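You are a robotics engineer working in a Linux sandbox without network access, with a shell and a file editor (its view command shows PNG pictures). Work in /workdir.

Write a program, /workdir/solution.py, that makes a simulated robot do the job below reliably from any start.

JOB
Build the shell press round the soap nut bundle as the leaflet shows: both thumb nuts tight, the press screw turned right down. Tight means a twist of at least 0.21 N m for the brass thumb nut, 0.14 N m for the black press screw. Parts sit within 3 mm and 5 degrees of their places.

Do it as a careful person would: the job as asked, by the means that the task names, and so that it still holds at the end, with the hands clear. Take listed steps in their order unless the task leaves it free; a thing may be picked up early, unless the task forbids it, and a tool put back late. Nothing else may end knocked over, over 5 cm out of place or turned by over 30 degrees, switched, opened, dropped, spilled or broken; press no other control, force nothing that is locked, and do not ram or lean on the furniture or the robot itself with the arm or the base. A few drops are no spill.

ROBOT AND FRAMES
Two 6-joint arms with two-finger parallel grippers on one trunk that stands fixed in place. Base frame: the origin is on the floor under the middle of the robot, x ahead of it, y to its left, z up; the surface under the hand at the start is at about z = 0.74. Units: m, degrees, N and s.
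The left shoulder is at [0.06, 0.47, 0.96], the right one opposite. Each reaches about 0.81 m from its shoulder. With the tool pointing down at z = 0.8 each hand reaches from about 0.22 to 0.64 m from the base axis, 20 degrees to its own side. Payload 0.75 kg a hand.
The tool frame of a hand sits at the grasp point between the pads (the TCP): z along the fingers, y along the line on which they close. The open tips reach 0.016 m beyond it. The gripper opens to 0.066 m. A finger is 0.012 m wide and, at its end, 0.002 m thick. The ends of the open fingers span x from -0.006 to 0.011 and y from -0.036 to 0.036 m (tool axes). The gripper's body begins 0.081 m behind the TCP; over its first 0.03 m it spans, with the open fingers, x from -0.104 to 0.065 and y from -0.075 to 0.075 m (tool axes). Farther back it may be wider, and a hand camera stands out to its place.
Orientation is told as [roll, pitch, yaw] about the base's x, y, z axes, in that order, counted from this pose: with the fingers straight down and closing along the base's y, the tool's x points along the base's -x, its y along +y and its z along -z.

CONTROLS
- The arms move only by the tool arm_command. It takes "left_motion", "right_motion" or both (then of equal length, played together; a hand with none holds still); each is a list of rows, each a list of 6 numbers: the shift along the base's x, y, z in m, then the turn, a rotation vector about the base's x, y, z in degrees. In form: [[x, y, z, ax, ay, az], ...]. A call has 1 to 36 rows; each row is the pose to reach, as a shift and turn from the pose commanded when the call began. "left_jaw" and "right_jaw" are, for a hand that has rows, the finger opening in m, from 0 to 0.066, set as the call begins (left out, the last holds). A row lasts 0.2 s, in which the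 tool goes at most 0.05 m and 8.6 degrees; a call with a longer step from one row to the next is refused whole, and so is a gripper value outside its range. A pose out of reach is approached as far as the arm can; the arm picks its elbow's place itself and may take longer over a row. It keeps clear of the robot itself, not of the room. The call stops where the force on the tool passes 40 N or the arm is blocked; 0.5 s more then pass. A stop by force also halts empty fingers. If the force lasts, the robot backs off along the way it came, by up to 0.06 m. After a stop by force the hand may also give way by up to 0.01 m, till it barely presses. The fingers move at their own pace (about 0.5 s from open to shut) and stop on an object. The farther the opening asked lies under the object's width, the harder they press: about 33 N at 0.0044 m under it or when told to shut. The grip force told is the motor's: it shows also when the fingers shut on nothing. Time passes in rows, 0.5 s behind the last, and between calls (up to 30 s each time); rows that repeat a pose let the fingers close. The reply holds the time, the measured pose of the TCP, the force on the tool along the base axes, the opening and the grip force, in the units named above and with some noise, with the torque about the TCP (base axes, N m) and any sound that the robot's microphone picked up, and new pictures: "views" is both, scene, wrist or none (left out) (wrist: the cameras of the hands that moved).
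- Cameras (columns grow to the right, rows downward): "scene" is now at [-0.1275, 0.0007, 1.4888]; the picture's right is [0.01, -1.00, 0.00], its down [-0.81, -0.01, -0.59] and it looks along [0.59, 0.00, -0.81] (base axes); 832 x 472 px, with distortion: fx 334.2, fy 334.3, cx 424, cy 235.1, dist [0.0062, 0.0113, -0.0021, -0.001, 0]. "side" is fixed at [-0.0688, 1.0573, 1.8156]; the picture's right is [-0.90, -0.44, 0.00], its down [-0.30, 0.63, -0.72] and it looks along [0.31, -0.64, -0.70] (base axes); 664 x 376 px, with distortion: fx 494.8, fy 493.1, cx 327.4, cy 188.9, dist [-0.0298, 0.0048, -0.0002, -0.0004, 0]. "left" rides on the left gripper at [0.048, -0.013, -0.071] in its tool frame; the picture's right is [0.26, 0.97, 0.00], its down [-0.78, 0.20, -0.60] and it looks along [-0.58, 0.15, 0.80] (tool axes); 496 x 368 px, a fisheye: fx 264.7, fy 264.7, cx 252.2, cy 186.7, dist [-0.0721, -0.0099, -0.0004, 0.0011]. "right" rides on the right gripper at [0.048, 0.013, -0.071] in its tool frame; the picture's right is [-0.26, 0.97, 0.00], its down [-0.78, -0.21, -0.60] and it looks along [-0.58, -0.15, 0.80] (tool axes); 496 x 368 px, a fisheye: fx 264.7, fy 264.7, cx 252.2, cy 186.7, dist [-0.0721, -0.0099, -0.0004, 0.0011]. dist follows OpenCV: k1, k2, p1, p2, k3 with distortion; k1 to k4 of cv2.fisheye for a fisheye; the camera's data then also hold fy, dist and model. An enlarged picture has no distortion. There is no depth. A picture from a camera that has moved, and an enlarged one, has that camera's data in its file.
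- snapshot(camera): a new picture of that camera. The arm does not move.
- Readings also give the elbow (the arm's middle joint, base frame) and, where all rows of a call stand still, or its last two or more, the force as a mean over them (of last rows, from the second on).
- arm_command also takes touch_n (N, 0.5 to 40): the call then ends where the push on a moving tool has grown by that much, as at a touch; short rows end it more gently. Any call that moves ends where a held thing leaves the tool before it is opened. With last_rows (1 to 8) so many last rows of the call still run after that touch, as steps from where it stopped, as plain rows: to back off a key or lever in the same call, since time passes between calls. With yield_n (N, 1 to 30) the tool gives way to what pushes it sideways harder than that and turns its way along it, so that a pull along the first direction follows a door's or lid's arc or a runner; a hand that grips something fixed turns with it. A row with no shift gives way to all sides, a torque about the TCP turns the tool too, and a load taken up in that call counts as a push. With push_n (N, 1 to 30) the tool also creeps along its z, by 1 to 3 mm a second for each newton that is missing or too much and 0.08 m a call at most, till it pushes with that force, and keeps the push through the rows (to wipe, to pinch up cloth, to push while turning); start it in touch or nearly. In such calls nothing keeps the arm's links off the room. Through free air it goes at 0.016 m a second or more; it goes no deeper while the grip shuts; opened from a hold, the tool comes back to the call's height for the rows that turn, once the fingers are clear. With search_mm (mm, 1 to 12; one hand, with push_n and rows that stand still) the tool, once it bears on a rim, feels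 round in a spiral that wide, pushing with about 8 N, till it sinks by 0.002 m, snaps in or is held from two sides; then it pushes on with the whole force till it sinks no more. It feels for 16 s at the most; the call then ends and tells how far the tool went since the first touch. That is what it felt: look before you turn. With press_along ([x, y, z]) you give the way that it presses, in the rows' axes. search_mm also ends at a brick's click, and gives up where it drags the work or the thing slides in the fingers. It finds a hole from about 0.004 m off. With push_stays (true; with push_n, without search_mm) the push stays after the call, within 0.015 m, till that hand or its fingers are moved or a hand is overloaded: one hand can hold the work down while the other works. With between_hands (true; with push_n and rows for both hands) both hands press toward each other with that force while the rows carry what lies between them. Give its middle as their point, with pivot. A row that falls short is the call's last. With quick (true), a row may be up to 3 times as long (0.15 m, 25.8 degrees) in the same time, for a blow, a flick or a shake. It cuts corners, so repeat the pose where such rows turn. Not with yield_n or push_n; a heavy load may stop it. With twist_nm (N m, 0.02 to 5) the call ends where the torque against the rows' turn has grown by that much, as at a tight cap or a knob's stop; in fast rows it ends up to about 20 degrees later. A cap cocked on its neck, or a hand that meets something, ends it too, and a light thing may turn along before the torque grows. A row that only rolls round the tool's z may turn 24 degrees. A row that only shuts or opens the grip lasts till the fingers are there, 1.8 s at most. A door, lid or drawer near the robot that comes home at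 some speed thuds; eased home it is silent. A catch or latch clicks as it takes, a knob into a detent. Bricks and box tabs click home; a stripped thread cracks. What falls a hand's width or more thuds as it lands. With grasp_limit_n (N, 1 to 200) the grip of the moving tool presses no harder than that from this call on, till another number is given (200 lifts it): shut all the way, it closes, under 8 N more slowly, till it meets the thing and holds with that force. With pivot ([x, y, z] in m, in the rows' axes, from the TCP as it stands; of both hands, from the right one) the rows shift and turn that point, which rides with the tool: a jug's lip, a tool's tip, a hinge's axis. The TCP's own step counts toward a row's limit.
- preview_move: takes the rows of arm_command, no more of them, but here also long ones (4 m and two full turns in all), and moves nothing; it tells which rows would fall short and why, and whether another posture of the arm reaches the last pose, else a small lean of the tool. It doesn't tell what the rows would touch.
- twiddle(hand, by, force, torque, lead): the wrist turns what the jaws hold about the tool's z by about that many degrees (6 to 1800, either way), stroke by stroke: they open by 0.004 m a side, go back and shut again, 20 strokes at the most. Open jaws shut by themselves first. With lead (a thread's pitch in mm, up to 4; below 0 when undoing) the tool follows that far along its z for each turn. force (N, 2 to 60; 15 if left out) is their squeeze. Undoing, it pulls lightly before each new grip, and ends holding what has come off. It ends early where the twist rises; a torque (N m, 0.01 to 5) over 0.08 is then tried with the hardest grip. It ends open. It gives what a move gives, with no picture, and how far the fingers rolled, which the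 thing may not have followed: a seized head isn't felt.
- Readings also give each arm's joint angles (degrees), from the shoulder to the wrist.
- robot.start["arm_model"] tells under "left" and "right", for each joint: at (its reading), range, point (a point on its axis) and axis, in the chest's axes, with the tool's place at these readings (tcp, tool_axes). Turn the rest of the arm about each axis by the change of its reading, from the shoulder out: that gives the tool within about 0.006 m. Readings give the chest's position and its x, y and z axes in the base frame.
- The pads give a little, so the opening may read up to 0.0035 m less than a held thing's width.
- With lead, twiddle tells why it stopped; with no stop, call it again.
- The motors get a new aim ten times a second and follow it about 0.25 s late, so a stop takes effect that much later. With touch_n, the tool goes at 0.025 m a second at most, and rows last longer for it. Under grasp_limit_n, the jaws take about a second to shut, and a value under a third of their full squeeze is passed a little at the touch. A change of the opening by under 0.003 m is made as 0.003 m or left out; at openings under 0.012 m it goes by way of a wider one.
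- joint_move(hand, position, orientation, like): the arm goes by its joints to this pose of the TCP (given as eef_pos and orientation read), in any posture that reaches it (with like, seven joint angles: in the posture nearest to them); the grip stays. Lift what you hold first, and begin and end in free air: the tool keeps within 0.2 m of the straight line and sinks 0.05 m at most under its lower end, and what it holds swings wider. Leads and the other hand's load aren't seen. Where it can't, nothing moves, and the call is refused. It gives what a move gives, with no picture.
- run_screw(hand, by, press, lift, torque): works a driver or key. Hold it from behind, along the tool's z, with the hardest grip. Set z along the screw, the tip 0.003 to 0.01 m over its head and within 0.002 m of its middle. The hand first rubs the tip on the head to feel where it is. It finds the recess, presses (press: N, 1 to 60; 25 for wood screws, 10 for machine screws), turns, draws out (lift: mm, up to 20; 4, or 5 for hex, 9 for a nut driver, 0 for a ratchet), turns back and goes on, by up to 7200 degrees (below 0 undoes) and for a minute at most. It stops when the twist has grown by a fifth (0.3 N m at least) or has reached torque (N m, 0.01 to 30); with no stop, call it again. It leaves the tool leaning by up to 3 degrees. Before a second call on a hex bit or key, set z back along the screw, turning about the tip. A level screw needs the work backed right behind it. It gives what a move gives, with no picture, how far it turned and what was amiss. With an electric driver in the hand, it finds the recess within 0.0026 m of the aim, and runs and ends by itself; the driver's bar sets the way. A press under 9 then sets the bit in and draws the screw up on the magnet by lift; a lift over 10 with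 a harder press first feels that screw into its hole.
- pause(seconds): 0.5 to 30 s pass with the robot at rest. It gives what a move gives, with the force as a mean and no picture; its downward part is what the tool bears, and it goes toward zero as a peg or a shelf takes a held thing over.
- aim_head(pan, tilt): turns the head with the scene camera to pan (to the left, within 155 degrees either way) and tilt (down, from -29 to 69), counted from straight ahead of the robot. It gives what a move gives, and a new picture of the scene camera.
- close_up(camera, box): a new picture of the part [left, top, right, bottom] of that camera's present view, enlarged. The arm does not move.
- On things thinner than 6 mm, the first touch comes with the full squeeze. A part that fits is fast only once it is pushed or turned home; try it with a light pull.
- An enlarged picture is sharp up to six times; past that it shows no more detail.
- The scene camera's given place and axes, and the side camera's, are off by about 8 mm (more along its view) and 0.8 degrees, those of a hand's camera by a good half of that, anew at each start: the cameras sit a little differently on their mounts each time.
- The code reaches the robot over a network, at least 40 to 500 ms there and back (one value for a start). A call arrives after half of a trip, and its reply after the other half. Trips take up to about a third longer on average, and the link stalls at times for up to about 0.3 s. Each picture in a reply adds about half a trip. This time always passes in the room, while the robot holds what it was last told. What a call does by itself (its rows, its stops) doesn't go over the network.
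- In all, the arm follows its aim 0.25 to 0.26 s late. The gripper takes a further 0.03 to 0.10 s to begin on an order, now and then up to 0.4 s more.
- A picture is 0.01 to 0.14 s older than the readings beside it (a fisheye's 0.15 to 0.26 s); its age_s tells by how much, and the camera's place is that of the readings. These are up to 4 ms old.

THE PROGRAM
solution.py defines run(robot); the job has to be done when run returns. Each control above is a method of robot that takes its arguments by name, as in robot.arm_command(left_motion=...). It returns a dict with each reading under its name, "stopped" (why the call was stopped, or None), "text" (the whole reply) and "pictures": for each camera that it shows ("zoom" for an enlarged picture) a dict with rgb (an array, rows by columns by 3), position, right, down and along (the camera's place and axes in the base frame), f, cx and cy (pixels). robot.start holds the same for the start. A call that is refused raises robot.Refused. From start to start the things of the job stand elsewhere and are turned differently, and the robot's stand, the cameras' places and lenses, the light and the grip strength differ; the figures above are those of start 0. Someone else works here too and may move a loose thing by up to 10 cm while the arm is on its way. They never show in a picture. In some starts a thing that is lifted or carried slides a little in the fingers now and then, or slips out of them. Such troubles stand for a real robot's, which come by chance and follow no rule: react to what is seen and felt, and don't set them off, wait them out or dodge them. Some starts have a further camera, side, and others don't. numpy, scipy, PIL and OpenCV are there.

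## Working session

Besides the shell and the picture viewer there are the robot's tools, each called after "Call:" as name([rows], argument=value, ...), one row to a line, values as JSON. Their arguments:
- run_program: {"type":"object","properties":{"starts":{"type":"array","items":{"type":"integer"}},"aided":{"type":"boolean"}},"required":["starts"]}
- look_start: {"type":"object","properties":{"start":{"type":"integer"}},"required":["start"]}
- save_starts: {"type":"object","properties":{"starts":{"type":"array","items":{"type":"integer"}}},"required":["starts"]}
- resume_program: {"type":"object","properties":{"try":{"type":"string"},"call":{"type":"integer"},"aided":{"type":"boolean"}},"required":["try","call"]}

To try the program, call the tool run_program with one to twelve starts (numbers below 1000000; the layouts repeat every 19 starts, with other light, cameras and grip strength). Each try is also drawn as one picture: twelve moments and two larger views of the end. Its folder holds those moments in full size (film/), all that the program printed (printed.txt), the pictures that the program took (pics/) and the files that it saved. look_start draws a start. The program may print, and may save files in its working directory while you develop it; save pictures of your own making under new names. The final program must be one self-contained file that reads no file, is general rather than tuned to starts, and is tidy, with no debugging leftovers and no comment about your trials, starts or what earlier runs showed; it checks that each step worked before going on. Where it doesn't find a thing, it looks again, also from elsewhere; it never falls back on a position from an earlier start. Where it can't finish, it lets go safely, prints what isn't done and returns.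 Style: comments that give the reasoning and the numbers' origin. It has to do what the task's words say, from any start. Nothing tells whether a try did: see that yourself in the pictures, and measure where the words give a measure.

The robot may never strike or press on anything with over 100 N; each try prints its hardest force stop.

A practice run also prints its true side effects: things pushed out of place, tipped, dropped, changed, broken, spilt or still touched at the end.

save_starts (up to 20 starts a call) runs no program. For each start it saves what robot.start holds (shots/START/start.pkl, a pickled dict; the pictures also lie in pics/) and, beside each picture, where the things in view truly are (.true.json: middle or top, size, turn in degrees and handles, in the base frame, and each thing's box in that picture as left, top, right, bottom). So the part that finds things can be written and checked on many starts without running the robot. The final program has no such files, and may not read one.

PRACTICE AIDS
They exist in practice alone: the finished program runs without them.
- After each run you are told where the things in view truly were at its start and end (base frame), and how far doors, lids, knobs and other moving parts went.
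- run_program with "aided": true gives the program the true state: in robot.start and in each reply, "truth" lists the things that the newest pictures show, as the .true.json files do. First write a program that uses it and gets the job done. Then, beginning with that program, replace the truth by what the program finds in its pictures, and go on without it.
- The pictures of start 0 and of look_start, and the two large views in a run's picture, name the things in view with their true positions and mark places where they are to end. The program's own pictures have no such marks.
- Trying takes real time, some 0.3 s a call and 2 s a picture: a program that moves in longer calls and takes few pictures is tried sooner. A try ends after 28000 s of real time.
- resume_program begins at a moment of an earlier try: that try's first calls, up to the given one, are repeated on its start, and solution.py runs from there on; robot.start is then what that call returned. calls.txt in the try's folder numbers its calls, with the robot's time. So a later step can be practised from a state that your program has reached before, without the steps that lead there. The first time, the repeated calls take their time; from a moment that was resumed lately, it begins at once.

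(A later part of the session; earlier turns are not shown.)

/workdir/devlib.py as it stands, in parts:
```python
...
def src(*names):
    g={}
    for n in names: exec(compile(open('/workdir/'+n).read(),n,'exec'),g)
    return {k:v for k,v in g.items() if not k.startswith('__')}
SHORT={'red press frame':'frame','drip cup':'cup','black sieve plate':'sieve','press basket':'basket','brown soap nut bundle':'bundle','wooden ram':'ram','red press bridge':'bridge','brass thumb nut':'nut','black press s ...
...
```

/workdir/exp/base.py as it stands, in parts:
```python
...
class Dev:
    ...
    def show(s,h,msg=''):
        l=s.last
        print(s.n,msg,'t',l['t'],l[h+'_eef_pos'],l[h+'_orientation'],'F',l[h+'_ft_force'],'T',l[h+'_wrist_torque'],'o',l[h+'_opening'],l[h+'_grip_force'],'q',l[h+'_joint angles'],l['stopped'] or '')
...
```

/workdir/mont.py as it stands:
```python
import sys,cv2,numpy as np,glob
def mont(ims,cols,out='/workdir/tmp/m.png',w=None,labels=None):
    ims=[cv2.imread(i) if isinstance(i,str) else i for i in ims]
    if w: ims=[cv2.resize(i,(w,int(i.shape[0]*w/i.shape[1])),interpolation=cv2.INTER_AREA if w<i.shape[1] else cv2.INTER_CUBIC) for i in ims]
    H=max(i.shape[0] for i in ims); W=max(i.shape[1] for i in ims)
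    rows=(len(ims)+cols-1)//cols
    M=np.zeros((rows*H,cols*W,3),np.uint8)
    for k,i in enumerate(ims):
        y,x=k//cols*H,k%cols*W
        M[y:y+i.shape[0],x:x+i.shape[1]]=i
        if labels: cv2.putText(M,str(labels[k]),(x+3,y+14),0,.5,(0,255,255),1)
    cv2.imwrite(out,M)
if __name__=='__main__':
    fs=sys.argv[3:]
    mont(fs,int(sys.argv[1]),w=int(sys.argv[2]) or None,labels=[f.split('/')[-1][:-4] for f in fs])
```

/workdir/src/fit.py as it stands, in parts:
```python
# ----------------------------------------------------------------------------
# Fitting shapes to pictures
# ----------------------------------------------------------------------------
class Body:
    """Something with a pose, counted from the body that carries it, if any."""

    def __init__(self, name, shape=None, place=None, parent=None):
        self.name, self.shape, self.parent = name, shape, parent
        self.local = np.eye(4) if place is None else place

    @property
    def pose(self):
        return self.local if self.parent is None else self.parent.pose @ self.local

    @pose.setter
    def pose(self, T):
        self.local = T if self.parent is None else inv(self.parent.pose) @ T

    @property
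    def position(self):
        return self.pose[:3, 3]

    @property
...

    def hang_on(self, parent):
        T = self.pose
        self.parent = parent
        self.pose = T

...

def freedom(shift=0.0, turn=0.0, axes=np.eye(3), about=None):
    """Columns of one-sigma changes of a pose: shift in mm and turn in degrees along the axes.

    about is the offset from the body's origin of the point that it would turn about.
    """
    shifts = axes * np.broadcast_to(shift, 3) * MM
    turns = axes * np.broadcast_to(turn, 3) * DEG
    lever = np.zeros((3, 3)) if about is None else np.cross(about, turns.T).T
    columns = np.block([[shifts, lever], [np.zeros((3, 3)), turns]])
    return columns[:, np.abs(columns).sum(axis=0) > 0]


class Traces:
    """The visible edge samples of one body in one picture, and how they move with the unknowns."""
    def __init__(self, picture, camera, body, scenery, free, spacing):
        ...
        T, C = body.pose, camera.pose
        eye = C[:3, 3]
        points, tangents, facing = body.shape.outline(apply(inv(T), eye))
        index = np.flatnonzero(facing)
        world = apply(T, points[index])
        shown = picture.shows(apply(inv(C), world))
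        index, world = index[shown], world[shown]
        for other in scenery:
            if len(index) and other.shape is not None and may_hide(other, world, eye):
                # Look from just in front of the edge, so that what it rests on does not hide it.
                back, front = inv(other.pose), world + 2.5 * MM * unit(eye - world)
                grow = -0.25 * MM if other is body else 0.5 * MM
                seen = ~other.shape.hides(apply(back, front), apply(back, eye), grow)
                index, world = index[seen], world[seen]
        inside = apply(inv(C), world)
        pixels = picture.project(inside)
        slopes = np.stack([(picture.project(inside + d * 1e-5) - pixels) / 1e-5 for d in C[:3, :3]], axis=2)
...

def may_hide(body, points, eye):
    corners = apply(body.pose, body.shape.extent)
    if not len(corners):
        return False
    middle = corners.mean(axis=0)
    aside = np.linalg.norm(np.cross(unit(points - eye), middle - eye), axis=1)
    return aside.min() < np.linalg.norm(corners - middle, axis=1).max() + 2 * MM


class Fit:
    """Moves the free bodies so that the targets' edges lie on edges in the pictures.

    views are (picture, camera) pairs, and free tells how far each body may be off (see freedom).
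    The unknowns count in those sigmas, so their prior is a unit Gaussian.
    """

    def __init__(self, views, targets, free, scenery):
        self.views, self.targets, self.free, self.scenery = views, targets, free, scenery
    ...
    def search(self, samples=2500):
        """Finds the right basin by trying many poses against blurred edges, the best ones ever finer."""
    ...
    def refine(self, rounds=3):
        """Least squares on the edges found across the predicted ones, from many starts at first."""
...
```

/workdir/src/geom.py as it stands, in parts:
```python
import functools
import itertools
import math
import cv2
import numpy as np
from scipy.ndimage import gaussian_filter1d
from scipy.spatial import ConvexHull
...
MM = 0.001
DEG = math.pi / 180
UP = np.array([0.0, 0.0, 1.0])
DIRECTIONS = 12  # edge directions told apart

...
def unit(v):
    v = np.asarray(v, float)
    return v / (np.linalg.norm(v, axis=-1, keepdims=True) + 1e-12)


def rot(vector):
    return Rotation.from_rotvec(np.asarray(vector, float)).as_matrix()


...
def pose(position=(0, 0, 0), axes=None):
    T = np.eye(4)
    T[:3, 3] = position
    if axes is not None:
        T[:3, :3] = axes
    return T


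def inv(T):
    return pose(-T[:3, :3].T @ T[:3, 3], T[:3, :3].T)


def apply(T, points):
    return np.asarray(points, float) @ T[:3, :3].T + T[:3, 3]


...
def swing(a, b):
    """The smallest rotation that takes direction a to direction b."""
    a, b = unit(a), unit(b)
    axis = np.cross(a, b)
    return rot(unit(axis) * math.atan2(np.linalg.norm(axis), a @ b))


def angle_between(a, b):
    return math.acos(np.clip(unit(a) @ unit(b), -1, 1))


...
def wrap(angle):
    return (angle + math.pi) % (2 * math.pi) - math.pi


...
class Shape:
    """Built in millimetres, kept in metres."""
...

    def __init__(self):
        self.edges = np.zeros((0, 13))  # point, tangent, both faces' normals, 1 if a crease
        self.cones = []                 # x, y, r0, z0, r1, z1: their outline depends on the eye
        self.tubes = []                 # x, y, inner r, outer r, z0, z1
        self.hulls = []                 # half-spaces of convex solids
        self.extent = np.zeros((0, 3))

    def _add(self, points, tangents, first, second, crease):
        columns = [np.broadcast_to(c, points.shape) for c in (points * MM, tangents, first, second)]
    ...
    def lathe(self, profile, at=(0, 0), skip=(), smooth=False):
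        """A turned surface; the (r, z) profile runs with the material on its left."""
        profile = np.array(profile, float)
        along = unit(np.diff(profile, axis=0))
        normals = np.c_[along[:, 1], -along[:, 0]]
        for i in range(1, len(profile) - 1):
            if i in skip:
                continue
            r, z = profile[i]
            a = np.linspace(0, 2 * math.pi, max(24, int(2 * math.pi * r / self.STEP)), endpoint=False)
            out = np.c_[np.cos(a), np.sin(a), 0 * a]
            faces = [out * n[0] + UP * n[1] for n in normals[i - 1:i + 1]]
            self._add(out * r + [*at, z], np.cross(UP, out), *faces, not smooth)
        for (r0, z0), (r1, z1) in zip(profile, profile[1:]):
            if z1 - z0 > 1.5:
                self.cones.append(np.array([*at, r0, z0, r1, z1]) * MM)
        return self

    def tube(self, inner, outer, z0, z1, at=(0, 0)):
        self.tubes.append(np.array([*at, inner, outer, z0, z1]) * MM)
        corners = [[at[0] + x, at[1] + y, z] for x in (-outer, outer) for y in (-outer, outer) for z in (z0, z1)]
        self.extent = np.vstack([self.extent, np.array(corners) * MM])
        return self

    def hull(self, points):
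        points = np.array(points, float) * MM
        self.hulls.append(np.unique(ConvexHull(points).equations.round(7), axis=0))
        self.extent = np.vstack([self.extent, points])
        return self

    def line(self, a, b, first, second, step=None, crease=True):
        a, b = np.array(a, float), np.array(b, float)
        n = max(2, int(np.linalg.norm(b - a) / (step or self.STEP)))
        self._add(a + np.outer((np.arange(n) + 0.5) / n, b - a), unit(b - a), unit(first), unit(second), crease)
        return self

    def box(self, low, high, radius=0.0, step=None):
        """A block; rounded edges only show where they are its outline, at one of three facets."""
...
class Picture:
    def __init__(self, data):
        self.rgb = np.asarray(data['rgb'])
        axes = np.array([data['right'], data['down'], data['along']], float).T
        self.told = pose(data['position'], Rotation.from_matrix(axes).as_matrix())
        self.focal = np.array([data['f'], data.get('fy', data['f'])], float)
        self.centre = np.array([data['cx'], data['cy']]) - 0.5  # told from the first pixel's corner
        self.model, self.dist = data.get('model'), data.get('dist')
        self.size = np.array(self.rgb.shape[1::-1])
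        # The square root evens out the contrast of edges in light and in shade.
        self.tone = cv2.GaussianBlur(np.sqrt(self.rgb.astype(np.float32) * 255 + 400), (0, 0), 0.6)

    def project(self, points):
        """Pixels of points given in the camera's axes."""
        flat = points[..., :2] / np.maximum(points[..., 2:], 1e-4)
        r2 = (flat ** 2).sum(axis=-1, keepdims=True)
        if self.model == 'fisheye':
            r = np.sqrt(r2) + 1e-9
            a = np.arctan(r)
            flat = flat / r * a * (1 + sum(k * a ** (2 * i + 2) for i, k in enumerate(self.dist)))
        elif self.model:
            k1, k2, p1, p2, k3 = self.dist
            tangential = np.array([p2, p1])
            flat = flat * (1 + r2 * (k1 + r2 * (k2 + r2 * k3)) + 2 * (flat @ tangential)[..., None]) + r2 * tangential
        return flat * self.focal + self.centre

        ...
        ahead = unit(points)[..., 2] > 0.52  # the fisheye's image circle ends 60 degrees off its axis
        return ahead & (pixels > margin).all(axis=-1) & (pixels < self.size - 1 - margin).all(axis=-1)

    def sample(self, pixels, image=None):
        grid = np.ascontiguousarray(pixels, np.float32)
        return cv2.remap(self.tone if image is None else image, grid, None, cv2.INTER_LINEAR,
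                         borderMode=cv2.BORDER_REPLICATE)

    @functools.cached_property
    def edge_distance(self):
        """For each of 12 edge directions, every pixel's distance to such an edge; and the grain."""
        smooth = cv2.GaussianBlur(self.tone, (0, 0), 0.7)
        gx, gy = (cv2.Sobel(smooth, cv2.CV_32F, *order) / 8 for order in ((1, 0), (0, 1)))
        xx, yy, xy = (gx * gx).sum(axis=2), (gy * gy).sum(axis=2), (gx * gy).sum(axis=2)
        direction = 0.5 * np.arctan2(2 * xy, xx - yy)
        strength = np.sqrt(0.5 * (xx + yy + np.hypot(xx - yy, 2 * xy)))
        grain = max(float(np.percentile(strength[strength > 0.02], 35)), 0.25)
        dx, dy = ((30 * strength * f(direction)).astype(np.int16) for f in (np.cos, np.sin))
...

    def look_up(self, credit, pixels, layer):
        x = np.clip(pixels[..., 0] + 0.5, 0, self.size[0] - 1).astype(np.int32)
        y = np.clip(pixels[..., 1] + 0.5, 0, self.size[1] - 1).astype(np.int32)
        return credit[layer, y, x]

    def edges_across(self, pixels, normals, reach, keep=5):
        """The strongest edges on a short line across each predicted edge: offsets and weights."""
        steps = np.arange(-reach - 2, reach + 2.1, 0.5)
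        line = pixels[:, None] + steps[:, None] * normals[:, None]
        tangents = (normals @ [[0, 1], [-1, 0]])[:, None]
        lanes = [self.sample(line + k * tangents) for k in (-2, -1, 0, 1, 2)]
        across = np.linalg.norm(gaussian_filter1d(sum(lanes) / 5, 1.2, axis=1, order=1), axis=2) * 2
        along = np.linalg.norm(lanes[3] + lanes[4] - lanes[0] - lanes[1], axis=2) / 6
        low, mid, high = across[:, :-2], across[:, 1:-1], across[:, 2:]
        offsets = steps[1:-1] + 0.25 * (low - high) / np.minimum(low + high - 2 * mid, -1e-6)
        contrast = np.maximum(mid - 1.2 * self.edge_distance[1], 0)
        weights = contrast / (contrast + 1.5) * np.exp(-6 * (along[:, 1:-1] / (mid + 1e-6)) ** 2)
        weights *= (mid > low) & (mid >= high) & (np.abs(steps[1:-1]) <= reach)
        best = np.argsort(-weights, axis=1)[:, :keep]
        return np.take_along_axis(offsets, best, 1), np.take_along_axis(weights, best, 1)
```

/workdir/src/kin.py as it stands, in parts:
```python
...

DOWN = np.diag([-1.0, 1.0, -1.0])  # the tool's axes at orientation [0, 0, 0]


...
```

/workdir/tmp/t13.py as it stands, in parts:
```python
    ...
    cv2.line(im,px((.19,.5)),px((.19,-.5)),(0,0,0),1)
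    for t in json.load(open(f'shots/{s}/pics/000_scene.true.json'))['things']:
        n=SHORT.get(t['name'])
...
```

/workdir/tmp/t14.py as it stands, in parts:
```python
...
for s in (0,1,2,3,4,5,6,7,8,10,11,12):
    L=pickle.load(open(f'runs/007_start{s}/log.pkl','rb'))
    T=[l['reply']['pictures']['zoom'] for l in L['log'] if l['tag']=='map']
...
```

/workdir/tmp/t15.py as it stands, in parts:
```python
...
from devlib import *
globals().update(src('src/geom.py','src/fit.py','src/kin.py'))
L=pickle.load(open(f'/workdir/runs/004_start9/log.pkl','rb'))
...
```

View /workdir/tmp/m.png

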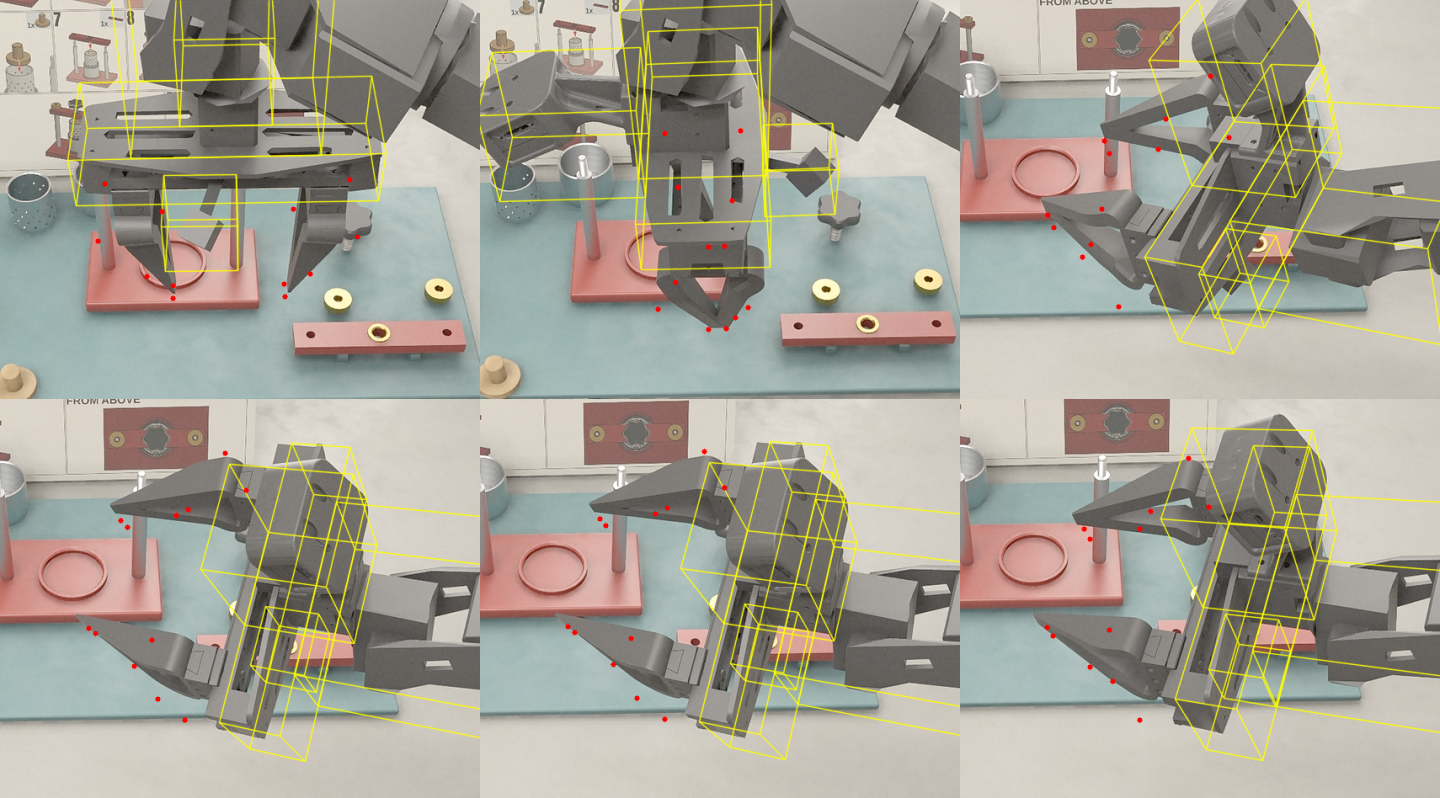

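```bash
cd /workdir
python3 - <<'E'
s=open('src/geom.py').read()
s=s.replace("import functools\n","import copy\nimport functools\n")
s=s.replace("""        self.extent = np.zeros((0, 3))

    def _add(""","""        self.skins = []                 # points on each solid, for clearances and silhouettes

    def add(""").replace("self._add(","self.add(")
s=s.replace("""        corners = [[at[0] + x, at[1] + y, z] for x in (-outer, outer) for y in (-outer, outer) for z in (z0, z1)]
        self.extent = np.vstack([self.extent, np.array(corners) * MM])
        return self
""","""        a = np.linspace(0, 2 * math.pi, max(8, int(outer)), endpoint=False)
        heights = np.linspace(z0, z1, 2 + int((z1 - z0) / 8))
        self.skins.append(np.vstack([np.c_[at[0] + outer * np.cos(a), at[1] + outer * np.sin(a), z + 0 * a]
                                     for z in heights]) * MM)
        return self
""")
s=s.replace("""        self.hulls.append(np.unique(ConvexHull(points).equations.round(7), axis=0))
        self.extent = np.vstack([self.extent, points])
        return self
""","""        planes = np.unique(ConvexHull(points).equations.round(7), axis=0)
        on = np.abs(points @ planes[:, :3].T + planes[:, 3]) < 1e-6
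        ribs = [np.linspace(points[i], points[j], 2 + int(np.linalg.norm(points[i] - points[j]) / (8 * MM)))
                for i, j in itertools.combinations(range(len(points)), 2) if (on[i] & on[j]).sum() > 1]
        self.hulls.append(planes)
        self.skins.append(np.unique(np.vstack(ribs).round(6), axis=0))
        return self

    @functools.cached_property
    def skin(self):
        return np.vstack(self.skins)

    @functools.cached_property
    def middle(self):
        return (self.skin.min(axis=0) + self.skin.max(axis=0)) / 2

    @functools.cached_property
    def radius(self):
        return np.linalg.norm(self.skin - self.middle, axis=1).max()

    def distance(self, points):
        \"\"\"How far the nearest of the points is from the solids at least; below zero if inside.\"\"\"
        gaps = [(points @ planes[:, :3].T + planes[:, 3]).max(axis=1).min() for planes in self.hulls]
        for x, y, inner, outer, z0, z1 in self.tubes:
            r = np.hypot(points[:, 0] - x, points[:, 1] - y)
            sideways = np.maximum(r - outer, inner - r) if inner else r - outer
            gaps.append(np.maximum(sideways, np.maximum(z0 - points[:, 2], points[:, 2] - z1)).min())
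        return min(gaps)
""")
s=s.replace("""    def project(self, points):
        \"\"\"Pixels""","""    def around(self, pixel, half):
        \"\"\"The square part of the picture round a pixel.\"\"\"
        left, top = np.clip(pixel - half, 0, self.size - 20).astype(int)
        part = copy.copy(self)
        part.tone = self.tone[top:top + 2 * int(half), left:left + 2 * int(half)]
        part.centre, part.size = self.centre - (left, top), np.array(part.tone.shape[1::-1])
        part.edges = self.edges[:, top:top + 2 * int(half), left:left + 2 * int(half)]
        part.measure_edges()
        return part

    def project(self, points):
        \"\"\"Pixels""")
a=s.index("    @functools.cached_property\n    def edge_distance"); b=s.index("    def look_up")
s=s[:a]+'''    def find_edges(self):
        """One layer of edge pixels for each direction; the thresholds follow the picture's grain."""
        smooth = cv2.GaussianBlur(self.tone, (0, 0), 0.7)
        gx, gy = (cv2.Sobel(smooth, cv2.CV_32F, *order) / 8 for order in ((1, 0), (0, 1)))
        xx, yy, xy = (np.einsum('ijk,ijk->ij', a, b) for a, b in ((gx, gx), (gy, gy), (gx, gy)))
        direction = 0.5 * np.arctan2(2 * xy, xx - yy)
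        strength = np.sqrt(0.5 * (xx + yy + np.hypot(xx - yy, 2 * xy)))
        self.grain = max(float(np.percentile(np.append(strength[strength > 0.02], 0), 35)), 0.25)
        dx, dy = ((30 * strength * f(direction)).astype(np.int16) for f in (np.cos, np.sin))
        found = cv2.Canny(dx, dy, 30 * 2.5 * self.grain, 30 * 4.5 * self.grain, L2gradient=True) > 0
        self.edges = np.zeros((DIRECTIONS, *found.shape), bool)
        for k, layer in enumerate(self.edges):
            layer[found] = np.abs(np.cos(direction[found] - k * math.pi / DIRECTIONS)) > math.cos(16 * DEG)
        self.measure_edges()

    def measure_edges(self):
        self.edge_distance = [cv2.distanceTransform((~layer).astype(np.uint8), cv2.DIST_L2, 5).astype(np.float16)
                              for layer in self.edges]

    def edge_credit(self, tolerance):
        """Near 1 on an edge of the right direction, less what clutter would earn there by chance."""
        credit = np.empty(self.edges.shape, np.float32)
        for k, distance in enumerate(self.edge_distance):
            near = cv2.exp(-0.5 * np.minimum(distance.astype(np.float32) / np.float32(tolerance), 6) ** 2)
            credit[k] = near - 0.7 * cv2.blur(near, (int(10 * tolerance + 20),) * 2)
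        return credit

'''+s[b:]
s=s.replace("self.edge_distance[1]","self.grain")
s=s.replace("(0, 0), 0.6)\n","(0, 0), 0.6)\n        self.find_edges()\n")
s=s.replace("import numpy as np\n","import numpy as np\n")
open('src/geom.py','w').write(s)
s=open('src/fit.py').read()
a=s.index("def may_hide"); b=s.index("class Fit")
s=s[:a]+'''def may_hide(body, points, eye):
    aside = np.linalg.norm(np.cross(unit(points - eye), body.middle - eye), axis=1)
    return aside.min() < body.shape.radius + 2 * MM


'''+s[b:]
s=s.replace("""    def hang_on(""","""    @property
    def middle(self):
        return apply(self.pose, self.shape.middle)

    def hang_on(""")
s=s.replace("if len(index) and other.shape is not None and may_hide","if len(index) and may_hide")
open('src/fit.py','w').write(s)
E
cat > src/parts.py <<'E'


# ----------------------------------------------------------------------------
# The kit and the gripper. Sizes are in mm, measured on the parts; each part's origin is the
# middle of its underside.
# ----------------------------------------------------------------------------

TABLE = 0.740
BOARD_TOP = TABLE + 8 * MM
BOARD_HALF = np.array([300, 145]) * MM
POST = 66 * MM  # from the frame's middle to either post


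def board_shape():
    shape = Shape().box((-300, -145, 0), (300, 145, 8), 2, step=4)
    for x in (165, 235):  # the bridge's rests
        shape.box((x - 4, -103, 8), (x + 4, -67, 18))
    holder = [(13, 8), (10, 8), (10, 30), (6.5, 30), (6.5, 9)]
    return shape.lathe(holder, at=(200, 80)).tube(6.5, 10, 8, 30, at=(200, 80))


def frame_shape():
    shape = Shape().box((-88, -52, 0), (88, 52, 14), 3)
    ring = [(39, 14), (34.4, 14), (34.4, 18.8), (31.3, 18.8), (30.3, 17.8), (30.3, 14), (0, 14)]
    shape.lathe(ring, skip=(1, 3)).tube(30.3, 34.4, 14, 18.4)
    post = [(12, 14), (7, 14), (7, 128.6), (4, 128.6), (4, 148.8), (2.8, 150), (0, 150)]
    for x in (-66, 66):
        shape.lathe(post, at=(x, 0), skip=(3, 4)).tube(0, 7, 14, 128.6, (x, 0)).tube(0, 4, 128.6, 149.3, (x, 0))
    return shape


def cup_shape():
    profile = [(0, 0), (29.5, 0), (29.5, 44), (26.5, 44), (26.5, 3)]
    return Shape().lathe(profile).tube(26.5, 29.5, 0, 44).tube(0, 29.5, 0, 3)


def sieve_shape():
    profile = [(0, 0), (24.4, 0), (25.8, 1.4), (25.8, 6), (29.5, 6), (29.5, 16), (25.7, 16), (24.5, 14.8),
               (24.5, 10), (0, 10)]
    return Shape().lathe(profile, skip=(2, 3)).tube(24.9, 29.5, 6, 16).tube(0, 25, 0, 10)


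def basket_shape():
    profile = [(22.4, 5), (22.4, 0), (24, 0), (24, 48), (22.4, 48), (22.4, 5)]
    return Shape().lathe(profile, skip=(1,)).tube(22.4, 24, 0, 48)


def bundle_shape():
    barrel = [(0, 0), (14.8, 0), (18.6, 5), (19.8, 12.5), (19.1, 21.8), (16.5, 27), (9, 30), (0, 30)]
    shape = Shape().lathe(barrel, smooth=True).lathe([(9, 30), (7.5, 30), (5.3, 30), (0, 30)])
    return shape.tube(0, 19, 5, 22).tube(0, 15.5, 0, 27.5).tube(0, 9, 27.5, 30)


def ram_shape():
    profile = [(0, 0), (21, 0), (21, 8), (9, 8), (9, 29), (8, 30), (0, 30)]
    return Shape().lathe(profile, skip=(4,)).tube(0, 21, 0, 8).tube(0, 9, 8, 29.5)


def bridge_shape():
    shape = Shape().box((-82, -15, 0), (82, 15, 12))
    for x in (-66, 66):
        shape.lathe([(7, 12), (4.4, 12), (4.4, 11)], at=(x, 0))
    return shape.lathe([(11, 12), (11, 13.4), (7.6, 13.4), (6.3, 12.2), (6.3, 11)], skip=(2,))


def nut_shape():
    profile = [(4.3, 1), (4.3, 0), (7.5, 0), (7.5, 5), (13.8, 5), (13.8, 14), (4.3, 14), (4.3, 13)]
    return Shape().lathe(profile).tube(0, 13.8, 5, 14).tube(0, 7.5, 0, 5)


def screw_shape():
    shape = Shape().lathe([(0, 0), (4.6, 0), (5.9, 1.3), (5.9, 38.3)], skip=(2,)).tube(0, 5.9, 0, 38.3)
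    # The knob has six lobes, one of them on the x axis, and a 1 mm chamfer on top.
    a = np.arange(72) * math.pi / 36
    out = np.c_[np.cos(a), np.sin(a), 0 * a]
    r = 21.1 + 1.9 * np.cos(6 * a)[:, None]
    tangents = unit(np.cross(UP, out) * r - out * 6 * 1.9 * np.sin(6 * a)[:, None])
    normals = np.cross(tangents, UP)
    shape.add(out * r + UP * 38.3, tangents, normals, -UP, True)
    shape.add(out * r + UP * 49, tangents, normals, unit(normals + UP), False)
    shape.add(out * (r - 1) + UP * 50, tangents, unit(normals + UP), UP, True)
    for lobe in out[::12]:
        shape.tube(0, 6, 38.3, 49.3, lobe[:2] * 17)
    return shape.tube(0, 19.2, 38.3, 49.3)


def finger_shape(side):
    """In the tool's axes with the jaws shut. Three straight edges outline it in the hand's camera."""
    mirror = np.array([1, side, 1])
    corners = [(x, y, z) for xs, ys, z in (((-1.2, 8.7), (0, 2), 16), ((-23, 21), (6, 28), -45),
                                           ((-23, 23), (4, 28), -81)) for x in xs for y in ys]
    shape = Shape().hull(np.array(corners) * mirror)
    for a, b in (((8.7, 0, 16), (-1.2, 0, 16)), ((-1.2, 0, 16), (-17.6, 4.5, -30)), ((8.7, 1.9, 16), (13.9, 13.2, -10))):
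        shape.line(mirror * a, mirror * b, (1, 0, -1), (1, 0, -1), step=1)
    return shape


def palm_shape(side):
    """The finger rail, the wrist, the unused camera on one side and the fisheye on the other."""
    shape = Shape().block((-30, -75, -111), (30, 75, -81)).block((-35, -45, -235), (35, 45, -111))
    return shape.block((-104, -25, -145), (-30, 25, -81)).block((30, 13 * side - 12, -95), (66, 13 * side + 12, -66))
E
cat > src/find.py <<'E'


# ----------------------------------------------------------------------------
# Finding things in the head camera's picture of the whole table
# ----------------------------------------------------------------------------

def mosaic(tiles):
    """Joins overlapping close-ups of one view; they are exposed differently, so they are blended."""
    f = tiles[0]['f']
    spans = [(np.array([[0, 0], t['rgb'].shape[1::-1]]) - (t['cx'], t['cy'])) * f / t['f'] for t in tiles]
    low, high = np.min(spans, axis=(0, 1)), np.max(spans, axis=(0, 1))
    size = tuple(int(n) for n in high - low)
    total = np.zeros((size[1], size[0], 4), np.float32)
    for tile in tiles:
        k = f / tile['f']
        rows, columns = (np.minimum(np.arange(n) + 1, n - np.arange(n)).clip(0, 60) for n in tile['rgb'].shape[:2])
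        weight = np.outer(rows, columns).astype(np.float32)[..., None]
        onto = np.c_[k * np.eye(2), -low - 0.5 - k * (np.array([tile['cx'], tile['cy']]) - 0.5)]
        total += cv2.warpAffine(np.dstack([tile['rgb'] * weight, weight]), onto, size, flags=cv2.INTER_CUBIC)
    rgb = (total[..., :3] / np.maximum(total[..., 3:], 0.01)).clip(0, 255)
    return Picture({**tiles[0], 'rgb': rgb, 'cx': -low[0], 'cy': -low[1]})


def grid(low, high, step):
    xs, ys = (np.arange(a, b + step / 2, step) for a, b in zip(low, high))
    return np.stack(np.meshgrid(xs, ys), axis=-1).reshape(-1, 2)


def inside_board(board, places):
    """How far the places are inside the board's edge; below zero off the board."""
    flat = (np.asarray(places)[..., :2] - board.position[:2]) @ board.pose[:2, :2]
    return (BOARD_HALF - np.abs(flat)).min(axis=-1)


def surface(board, places):
    return np.where(inside_board(board, places) > 0, BOARD_TOP, TABLE)


def stood(board, shape, axes, places):
    """Where the shape's origin is when it lies with these axes and its middle over the places."""
    depth = ((shape.skin - shape.middle) @ axes.T)[:, 2].min()
    return np.concatenate([places, (surface(board, places) - depth)[..., None]], axis=-1) - axes @ shape.middle


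def support_of(views, body, scenery):
    return Fit(views, [body], {}, scenery).support()


def fit_part(views, part, scenery, board, shift=4.0, tilt=10.0, turn=10.0):
    """Fits a loose part, which may lie tilted. Returns its support: the share of its edges that show."""
    def freedoms(along, up, tilt, turn):
        spin = 0 if part.shape.round else turn
        return np.c_[freedom((along, along, up)),
                     freedom(0, (tilt, tilt, spin), part.pose[:3, :3], part.middle - part.position)]

    Fit(views, [part], {part: freedoms(shift, 2, tilt, turn)}, scenery).search(1500).refine()
    loose, support = part.pose, support_of(views, part, scenery)[0]
    if angle_between(part.axis, UP) < 12 * DEG:
        # Flat on the board or table is the likelier pose, if it explains the edges about as well.
        axes = swing(part.axis, UP) @ loose[:3, :3]
        origin = stood(board, part.shape, axes, part.middle[:2])
        part.pose = pose(origin, axes)
        Fit(views, [part], {part: freedoms(2, 1, 0, 2)}, scenery).refine()
        flat = support_of(views, part, scenery)[0]
        if flat > support - 0.04:
            return flat
        part.pose = loose
    return support


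class Survey:
    """One picture of the work area, in which things are looked for by their outlines.

    What has been found is struck out, so that the rest is sought among the edges left over.
    """

    AREA = (0.20, -0.52), (0.72, 0.52)  # from the robot's base plate to the leaflet, and within reach

    def __init__(self, picture):
        self.picture = picture
        self.camera = Body('scene', place=picture.told)
        self.explained = np.zeros(picture.edges.shape[1:], np.uint8)
        self.credits = {}

    def pixels(self, points):
        return self.picture.project(apply(inv(self.camera.pose), points))

    def view_of(self, body):
        half = (body.shape.radius + 25 * MM) * self.picture.focal[0] / np.linalg.norm(body.middle - self.camera.position)
        return [(self.picture.around(self.pixels(body.middle), half), self.camera)]

    def strike_out(self, body, solid=True):
        for k, skin in enumerate(body.shape.skins):
            outline = cv2.convexHull(self.pixels(apply(body.pose, skin)).round().astype(np.int32))
            cv2.polylines(self.explained, [outline], True, 1, 5 if solid else 13)
            if solid or k:
                cv2.fillConvexPoly(self.explained, outline, 1)

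    def places(self, board, shape, step):
        """The places of the work area with enough unexplained edge round them to be this shape."""
        places = grid(*self.AREA, step)
        pixels = self.pixels(np.c_[places, surface(board, places) + shape.middle[2]])
        half = shape.radius * self.picture.focal[0] / np.linalg.norm(board.position - self.camera.position)
        left_over = (self.picture.edges.any(axis=0) & (self.explained == 0)).astype(np.float32)
        length = cv2.boxFilter(left_over, -1, (int(2 * half),) * 2, normalize=False)
        behind_board = apply(inv(board.pose), np.c_[places, 0 * places[:, 0]])[:, 1] > BOARD_HALF[1] + 25 * MM
        return places[(self.picture.look_up(length[None], pixels, 0) > 2.5 * half) & ~behind_board]

    def scan(self, shape, poses, tolerance):
        """Scores the shape at many poses, given as (axes, origins) pairs; the best ones come first."""
        if tolerance not in self.credits:
            self.credits[tolerance] = self.picture.edge_credit(tolerance)
        credit, back = self.credits[tolerance], inv(self.camera.pose)
        focal, centre = self.picture.focal.astype(np.float32), self.picture.centre.astype(np.float32)
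        found = []
        for axes, origins in poses:
            # The outline changes little over 15 cm, so one serves a whole block of places.
            blocks = np.floor(origins[:, :2] / 0.15) @ (1, 100)
            for block in np.unique(blocks):
                these = origins[blocks == block]
                trial = Body('trial', shape, pose(these.mean(axis=0), axes))
                t = Traces(self.picture, self.camera, trial, [trial], {}, max(5, 150 * shape.radius))
                if len(t.index) < 12:
                    continue
                points = (apply(back, t.world).astype(np.float32)
                          + ((these - trial.position) @ back[:3, :3].T).astype(np.float32)[:, None])
                pixels = points[..., :2] / points[..., 2:] * focal + centre
                earned = self.picture.look_up(credit, pixels, t.layer)
                score = (earned * (1 - 0.8 * self.picture.look_up(self.explained[None], pixels, 0))).mean(axis=1)
                for _ in range(2):
                    best = np.argmax(score)
                    found.append((score[best], pose(these[best], axes)))
                    score[np.linalg.norm(these - these[best], axis=1) < 20 * MM] = -1
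        return [T for score, T in sorted(found, key=lambda item: -item[0]) if score > 0.12]

    def find_board(self, board):
        """Finds the board, long side towards the robot; as it lies level, it also levels the camera."""
        places = grid((0.40, -0.30), (0.66, 0.30), 10 * MM)
        origins = np.c_[places, np.full(len(places), TABLE)]
        poses = [(rot(UP * turn * DEG), origins) for turn in range(-120, -59, 2)]
        for T in self.scan(board.shape, poses, 9)[:3]:
            board.pose, self.camera.pose = T, self.picture.told
            free = {self.camera: freedom(8, 0.8), board: freedom((10, 10, 0), (0, 0, 2))}
            if Fit([(self.picture, self.camera)], [board], free, [board]).search(1200).refine(4).support()[0] > 0.45:
                self.strike_out(board, solid=False)
                return True
        return False

    def locate_camera(self, landmarks, scenery):
        Fit([(self.picture, self.camera)], landmarks, {self.camera: freedom(3, 0.3)}, scenery).refine(4)
        for body in landmarks:
            self.strike_out(body, solid=body.name != 'board')

    def candidates(self, part, board, scenery, toppled):
        """The best few fitted poses of a part, standing or in any attitude, with their support."""
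        shape = part.shape
        turns = [rot(UP * a) for a in np.arange(0, shape.period, shape.period / shape.turns)]
        attitudes = turns
        if toppled:
            attitudes = [rot(UP * a) @ rot([tilt * DEG, 0, 0]) for tilt in range(25, 180, 22)
                         for a in np.arange(0, 2 * math.pi, 22 * DEG / math.sin(tilt * DEG))] + [DOWN]
        step = max(2.5 * MM, shape.radius / 20)
        places = self.places(board, shape, step)
        poses = [(axes, stood(board, shape, axes, places)) for axes in attitudes]
        results, tried = [], []
        for T in self.scan(shape, poses, 2.5 if step < 3 * MM else 5):
            trial = Body(part.name, shape, T)
            if any(np.linalg.norm(trial.middle - middle) < 15 * MM and angle_between(trial.axis, axis) < 30 * DEG
                   for middle, axis in tried):
                continue
            tried.append((trial.middle, trial.axis))
            tilt = 0 if part.name == 'frame' else 10
            support = fit_part(self.view_of(trial), trial, scenery + [trial], board, 1.2 * step / MM, tilt, 5)
            results.append((support, trial.pose))
            if len(results) == (6 if toppled else 3):
                break
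        return results

    def find(self, parts, board, known):
        """Finds the parts, the clearest first. Returns those that it did not find."""
        missing, known = list(parts), list(known)
        for toppled, enough in ((False, 0.72), (True, 0.5)):
            offers = []
            for part in missing:
                if not any(part.shape is other.shape for _, other, _ in offers):
                    offers += [(support, part, T) for attitude in {False, toppled}
                               for support, T in self.candidates(part, board, known, attitude)]
            for support, like, T in sorted(offers, key=lambda offer: -offer[0]):
                part = next((part for part in missing if part.shape is like.shape), None)
                trial = Body('trial', like.shape, T)
                if part and support > enough and all(gap(trial, other) > -4 * MM for other in known if other is not board):
                    part.pose = T
                    missing.remove(part)
                    known.append(part)
                    self.strike_out(part)
        return missing
E
python3 - <<'E'
s=open('/workdir/src/fit.py').read()
s=s.replace('''def freedom(''','''def gap(a, b, enough=0.03):
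    """The clearance between two bodies; beyond enough it is only a lower bound."""
    A, B = a.pose, b.pose
    apart = np.linalg.norm(apply(A, a.shape.middle) - apply(B, b.shape.middle)) - a.shape.radius - b.shape.radius
    if apart > enough:
        return apart
    between = inv(B) @ A
    return min(b.shape.distance(apply(between, a.shape.skin)), a.shape.distance(apply(inv(between), b.shape.skin)))


def freedom(''')
open('/workdir/src/fit.py','w').write(s)
s=open('/workdir/src/geom.py').read()
s=s.replace('''    def __init__(self):
        self.edges = np.zeros((0, 13))''','''    def __init__(self, period=None):
        """period: the turn about z after which it looks the same again; None if it is round."""
        self.round = period is None
        self.period = period or 2 * math.pi
        self.turns = 1 if self.round else round(period / (7.5 * DEG if period > 2 else 20 * DEG))
        self.edges = np.zeros((0, 13))''')
s=s.replace("DIRECTIONS = 12","DOWN = np.diag([-1.0, 1.0, -1.0])  # the tool's axes at orientation [0, 0, 0]\nDIRECTIONS = 12")
open('/workdir/src/geom.py','w').write(s)
s=open('/workdir/src/parts.py').read()
s=s.replace("Shape().box((-300","Shape(2 * math.pi).box((-300").replace("Shape().box((-88","Shape(math.pi).box((-88").replace("Shape().box((-82","Shape(math.pi).box((-82").replace("shape = Shape().lathe([(0, 0), (4.6","shape = Shape(math.pi / 3).lathe([(0, 0), (4.6")
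open('/workdir/src/parts.py','w').write(s)
E
cat > tmp/t16.py <<'E'
import sys,time; sys.path.insert(0,'/workdir')
from devlib import *
globals().update(src('src/geom.py','src/parts.py','src/fit.py','src/find.py'))
cv2.setNumThreads(1)
SH={n:globals()[n+'_shape']() for n in 'board frame cup sieve basket bundle ram bridge nut screw'.split()}
for s in map(int,sys.argv[1:]):
    t0=time.time()
    L=pickle.load(open(f'runs/007_start{s}/log.pkl','rb'))
    S=Survey(mosaic([l['reply']['pictures']['zoom'] for l in L['log'] if l['tag']=='map']))
    board=Body('board',SH['board']); ok=S.find_board(board); t1=time.time()
    frame=Body('frame',SH['frame']); m=S.find([frame],board,[board]); t2=time.time()
    parts=[Body(n,SH[n]) for n in 'cup sieve basket bundle ram bridge nut nut screw'.split()]
    m+=S.find(parts,board,[board,frame]); t3=time.time()
    T=[t for t in json.load(open(f'shots/{s}/pics/000_scene.true.json'))['things'] if t['name'] in SHORT]
    tb=[t for t in T if 'board' in t['name']]
    all_=[frame]+parts
    # gauge from round parts
    A=[];b=[]
    for p in all_:
        if p in m: continue
        t=min((t for t in T if SHORT[t['name']]==p.name),key=lambda t:np.linalg.norm(t['centre']-p.middle),default=None)
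        p.t=t
        if t and np.linalg.norm(t['centre']-p.middle)<.04:
            c=p.middle; A+=[[1,0,-c[1]],[0,1,c[0]]]; b+=list((t['centre']-c)[:2])
    x=np.linalg.lstsq(np.array(A),np.array(b),rcond=None)[0]
    out=[]
    for p in all_:
        if p in m: out.append(p.name+' MISSING'); continue
        if not p.t: continue
        c=p.middle; e=(c+[x[0]-c[1]*x[2],x[1]+c[0]*x[2],0]-p.t['centre'])/MM
        sup=support_of(S.view_of(p),p,all_+[board])[0]
        out.append(f"{p.name[:3]} {sup:.2f} e{np.linalg.norm(e):.0f}"+(f" t{angle_between(p.axis,UP)/DEG:.0f}/{p.t['tilt']}" if p.t['tilt'] or p.axis[2]<.9999 else ''))
    print(s,ok,f'{t1-t0:.1f} {t2-t1:.1f} {t3-t2:.1f}s',' | '.join(out),flush=True)
E
export OMP_NUM_THREADS=1 OPENBLAS_NUM_THREADS=1; (python3 tmp/t16.py 0 1 2 3 4 5 > tmp/a.txt 2>&1 &  python3 tmp/t16.py 6 7 8 10 11 12 > tmp/b.txt 2>&1; wait); cat tmp/a.txt tmp/b.txt
```

```text
0 True 1.9 4.1 31.0s fra 0.85 e1 | cup 0.92 e1 | sie 0.86 e1 | bas 0.81 e1 | bun 0.81 e3 t33/35 | ram 0.88 e1 | bri 0.96 e6 t9/9 | nut 0.92 e1 | nut 0.92 e1 | scr 0.87 e1
src/geom.py:304: RuntimeWarning: overflow encountered in cast
  self.edge_distance = [cv2.distanceTransform((~layer).astype(np.uint8), cv2.DIST_L2, 5).astype(np.float16)
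1 True 1.7 4.3 40.4s fra 0.82 e2 | cup 0.89 e1 | sie 0.87 e1 | bas 0.81 e1 | bun 0.95 e0 | ram 0.88 e1 | bri 0.95 e1 t28/26 | nut 0.96 e0 | nut 0.96 e0 | scr 0.66 e57 t92/0
2 True 1.7 4.6 7.5s fra 0.86 e1 | cup 0.94 e1 | sie 0.90 e2 | bas 0.81 e2 | bun 0.93 e10 | ram 0.92 e2 | bri 0.91 e6 t10/10 | nut 0.98 e1 | nut 0.96 e0 | scr 0.97 e2
3 True 1.7 4.5 26.7s fra 0.84 e2 | cup 0.89 e1 | sie 0.84 e1 | bas 0.85 e1 | bun 0.93 e1 t2/0 | ram 0.89 e1 | bri 0.94 e1 | nut 0.97 e1 | nut 0.96 e0 | scr 0.51 e86 t141/0
4 True 1.6 4.2 6.8s fra 0.86 e1 | cup 0.90 e1 | sie 0.81 e1 | bas 0.82 e0 | bun 0.94 e0 t2/0 | ram 0.92 e1 | bri 0.97 e5 t21/23 | nut 0.95 e1 | nut 0.94 e1 | scr 0.89 e1
5 True 1.6 4.3 34.7s fra 0.85 e1 | cup 0.89 e1 | sie 0.85 e0 | bas 0.82 e1 | bun 0.89 e1 | ram MISSING | bridge MISSING | nut 0.95 e1 | nut 0.92 e0 | scr 0.88 e1
src/geom.py:304: RuntimeWarning: overflow encountered in cast
  self.edge_distance = [cv2.distanceTransform((~layer).astype(np.uint8), cv2.DIST_L2, 5).astype(np.float16)
6 True 1.9 4.5 29.7s fra 0.83 e2 | cup 0.90 e2 | sie 0.85 e12 t1/0 | bas 0.86 e2 | bun 0.94 e2 | ram 0.91 e6 t23/22 | bri 0.98 e9 t11/11 | nut 0.98 e1 | nut 0.95 e1 | scr 0.54 e780 t53/0
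7 True 1.7 4.4 27.5s fra 0.83 e1 | cup 0.91 e1 | sie 0.86 e1 | bas 0.83 e1 | bun 0.90 e6 t20/20 | ram 0.87 e2 | bri 0.94 e10 t3/0 | nut 0.99 e2 | nut 0.97 e2 | screw MISSING
8 True 1.6 4.2 28.6s fra 0.82 e0 | cup 0.89 e1 | sie 0.85 e2 | bas 0.85 e1 | bun 0.97 e1 | ram 0.82 e8 t15/16 | bri 0.93 e7 t15/14 | nut 0.98 e1 | nut 0.97 e1 | scr 0.91 e1
10 True 1.7 4.4 24.6s fra 0.84 e3 | cup 0.94 e1 | sie 0.83 e1 | bas 0.85 e1 | bun 0.93 e0 | ram 0.91 e1 | bri 0.96 e1 | nut 0.98 e0 | nut 0.97 e1 | screw MISSING
11 True 1.7 4.2 23.0s fra 0.83 e1 | cup 0.91 e1 | sie 0.84 e1 | bas 0.84 e1 | bun 0.89 e1 | ram 0.88 e0 | bri 0.94 e7 t17/16 | nut 0.96 e2 | nut 0.93 e1 | scr 0.94 e1
12 True 1.7 4.4 37.9s fra 0.84 e3 | cup 0.92 e0 | sie 0.86 e1 | bas 0.82 e3 t4/0 | bun 0.98 e1 | ram 0.95 e7 t24/22 | bri 0.96 e1 t6/5 | nut 0.99 e0 | nut 0.98 e1 | scr 0.76 e0
```

```bash
cd /workdir && python3 - <<'E'
s=open('src/geom.py').read()
s=s.replace("""        self.edge_distance = [cv2.distanceTransform((~layer).astype(np.uint8), cv2.DIST_L2, 5).astype(np.float16)
                              for layer in self.edges]""","""        distances = (cv2.distanceTransform((~layer).astype(np.uint8), cv2.DIST_L2, 5) for layer in self.edges)
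        self.edge_distance = [np.minimum(distance, 200).astype(np.float16) for distance in distances]""")
open('src/geom.py','w').write(s)
E
cat > tmp/t17.py <<'E'
import sys,time; sys.path.insert(0,'/workdir')
from devlib import *
globals().update(src('src/geom.py','src/parts.py','src/fit.py','src/find.py'))
SH={n:globals()[n+'_shape']() for n in 'board frame cup sieve basket bundle ram bridge nut screw'.split()}
ims=[]
for s,n in ((7,'screw'),(10,'screw'),(5,'ram'),(5,'bridge')):
    L=pickle.load(open(f'runs/007_start{s}/log.pkl','rb'))
    S=Survey(mosaic([l['reply']['pictures']['zoom'] for l in L['log'] if l['tag']=='map']))
    board=Body('board',SH['board']); ok=S.find_board(board)
    t=[t for t in json.load(open(f'shots/{s}/pics/000_scene.true.json'))['things'] if SHORT.get(t['name'])==n][0]
    p=Body(n,SH[n],pose(np.array(t['centre'])-[0,0,t['size'][2]/2]))
    pl=S.places(board,p.shape,.0025); print(len(pl),np.linalg.norm(pl-t['centre'][:2],axis=1).min(),t, S.picture.grain)
    for sup,T in S.candidates(p,board,[board],False): print('   ',round(sup,2),T[:3,3]/MM,angle_between(T[:3,2],UP)/DEG)
    u=S.pixels(p.middle).astype(int)
    im=S.picture.rgb[...,::-1].astype(np.uint8).copy(); im[S.picture.edges.any(0)]=(0,255,255); im[...,0][S.explained>0]=255
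    ims.append(im[max(0,u[1]-110):u[1]+110,u[0]-110:u[0]+110])
mont(ims,4,w=400)
E
python3 tmp/t17.py
```

```text
49004 7.279584301716937e-15 {'name': 'black press screw', 'centre': [0.61, -0.18, 0.773], 'size': [0.046, 0.046, 0.05], 'yaw': -90.0, 'tilt': 0, 'foot_top_z': [0.748, 0.798], 'box': [548, 170, 565, 183]} 0.39000252187252044
    0.48 [517.95 238.59 746.72] 9.366529047969907
    0.43 [691.53   3.17 740.09] 7.737474241801384
    0.37 [387.53 232.05 739.57] 0.00011459347208369784
43573 0.000500000000000389 {'name': 'black press screw', 'centre': [0.607, -0.275, 0.773], 'size': [0.046, 0.046, 0.05], 'yaw': -89.0, 'tilt': 0, 'foot_top_z': [0.748, 0.798], 'box': [581, 192, 596, 207]} 0.5365681767463684
    0.44 [ 592.12 -156.84  748.46] 2.641784074510186
    0.45 [411.28  62.83 748.07] 0.00011459665254114654
    0.37 [587.46 169.96 747.62] 2.6696886863508933
39316 0.0014142135623607319 {'name': 'wooden ram', 'centre': [0.679, 0.314, 0.761], 'size': [0.042, 0.042, 0.03], 'yaw': -123.0, 'tilt': 22, 'foot_top_z': [0.736, 0.787], 'box': [267, 213, 279, 226]} 0.4506413847208023
    0.52 [550.18 188.81 748.97] 6.438725404749473
    0.31 [517.08 -90.24 747.92] 0.00011459665254114654
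    0.47 [523.73 317.04 747.71] 3.9653839175152408
69460 0.001118033988753508 {'name': 'red press bridge', 'centre': [0.374, -0.157, 0.758], 'size': [0.164, 0.03, 0.014], 'yaw': -173.0, 'tilt': 8, 'foot_top_z': [0.74, 0.777], 'box': [432, 254, 464, 314]} 0.4506413847208023
    0.0 [212.54 520.53 740.  ] 0.00011459347208369784
    0.0 [251.67 520.63 740.01] 0.00011459665254114654
    0.0 [232.8  523.03 740.12] 0.00011459347208369784
```

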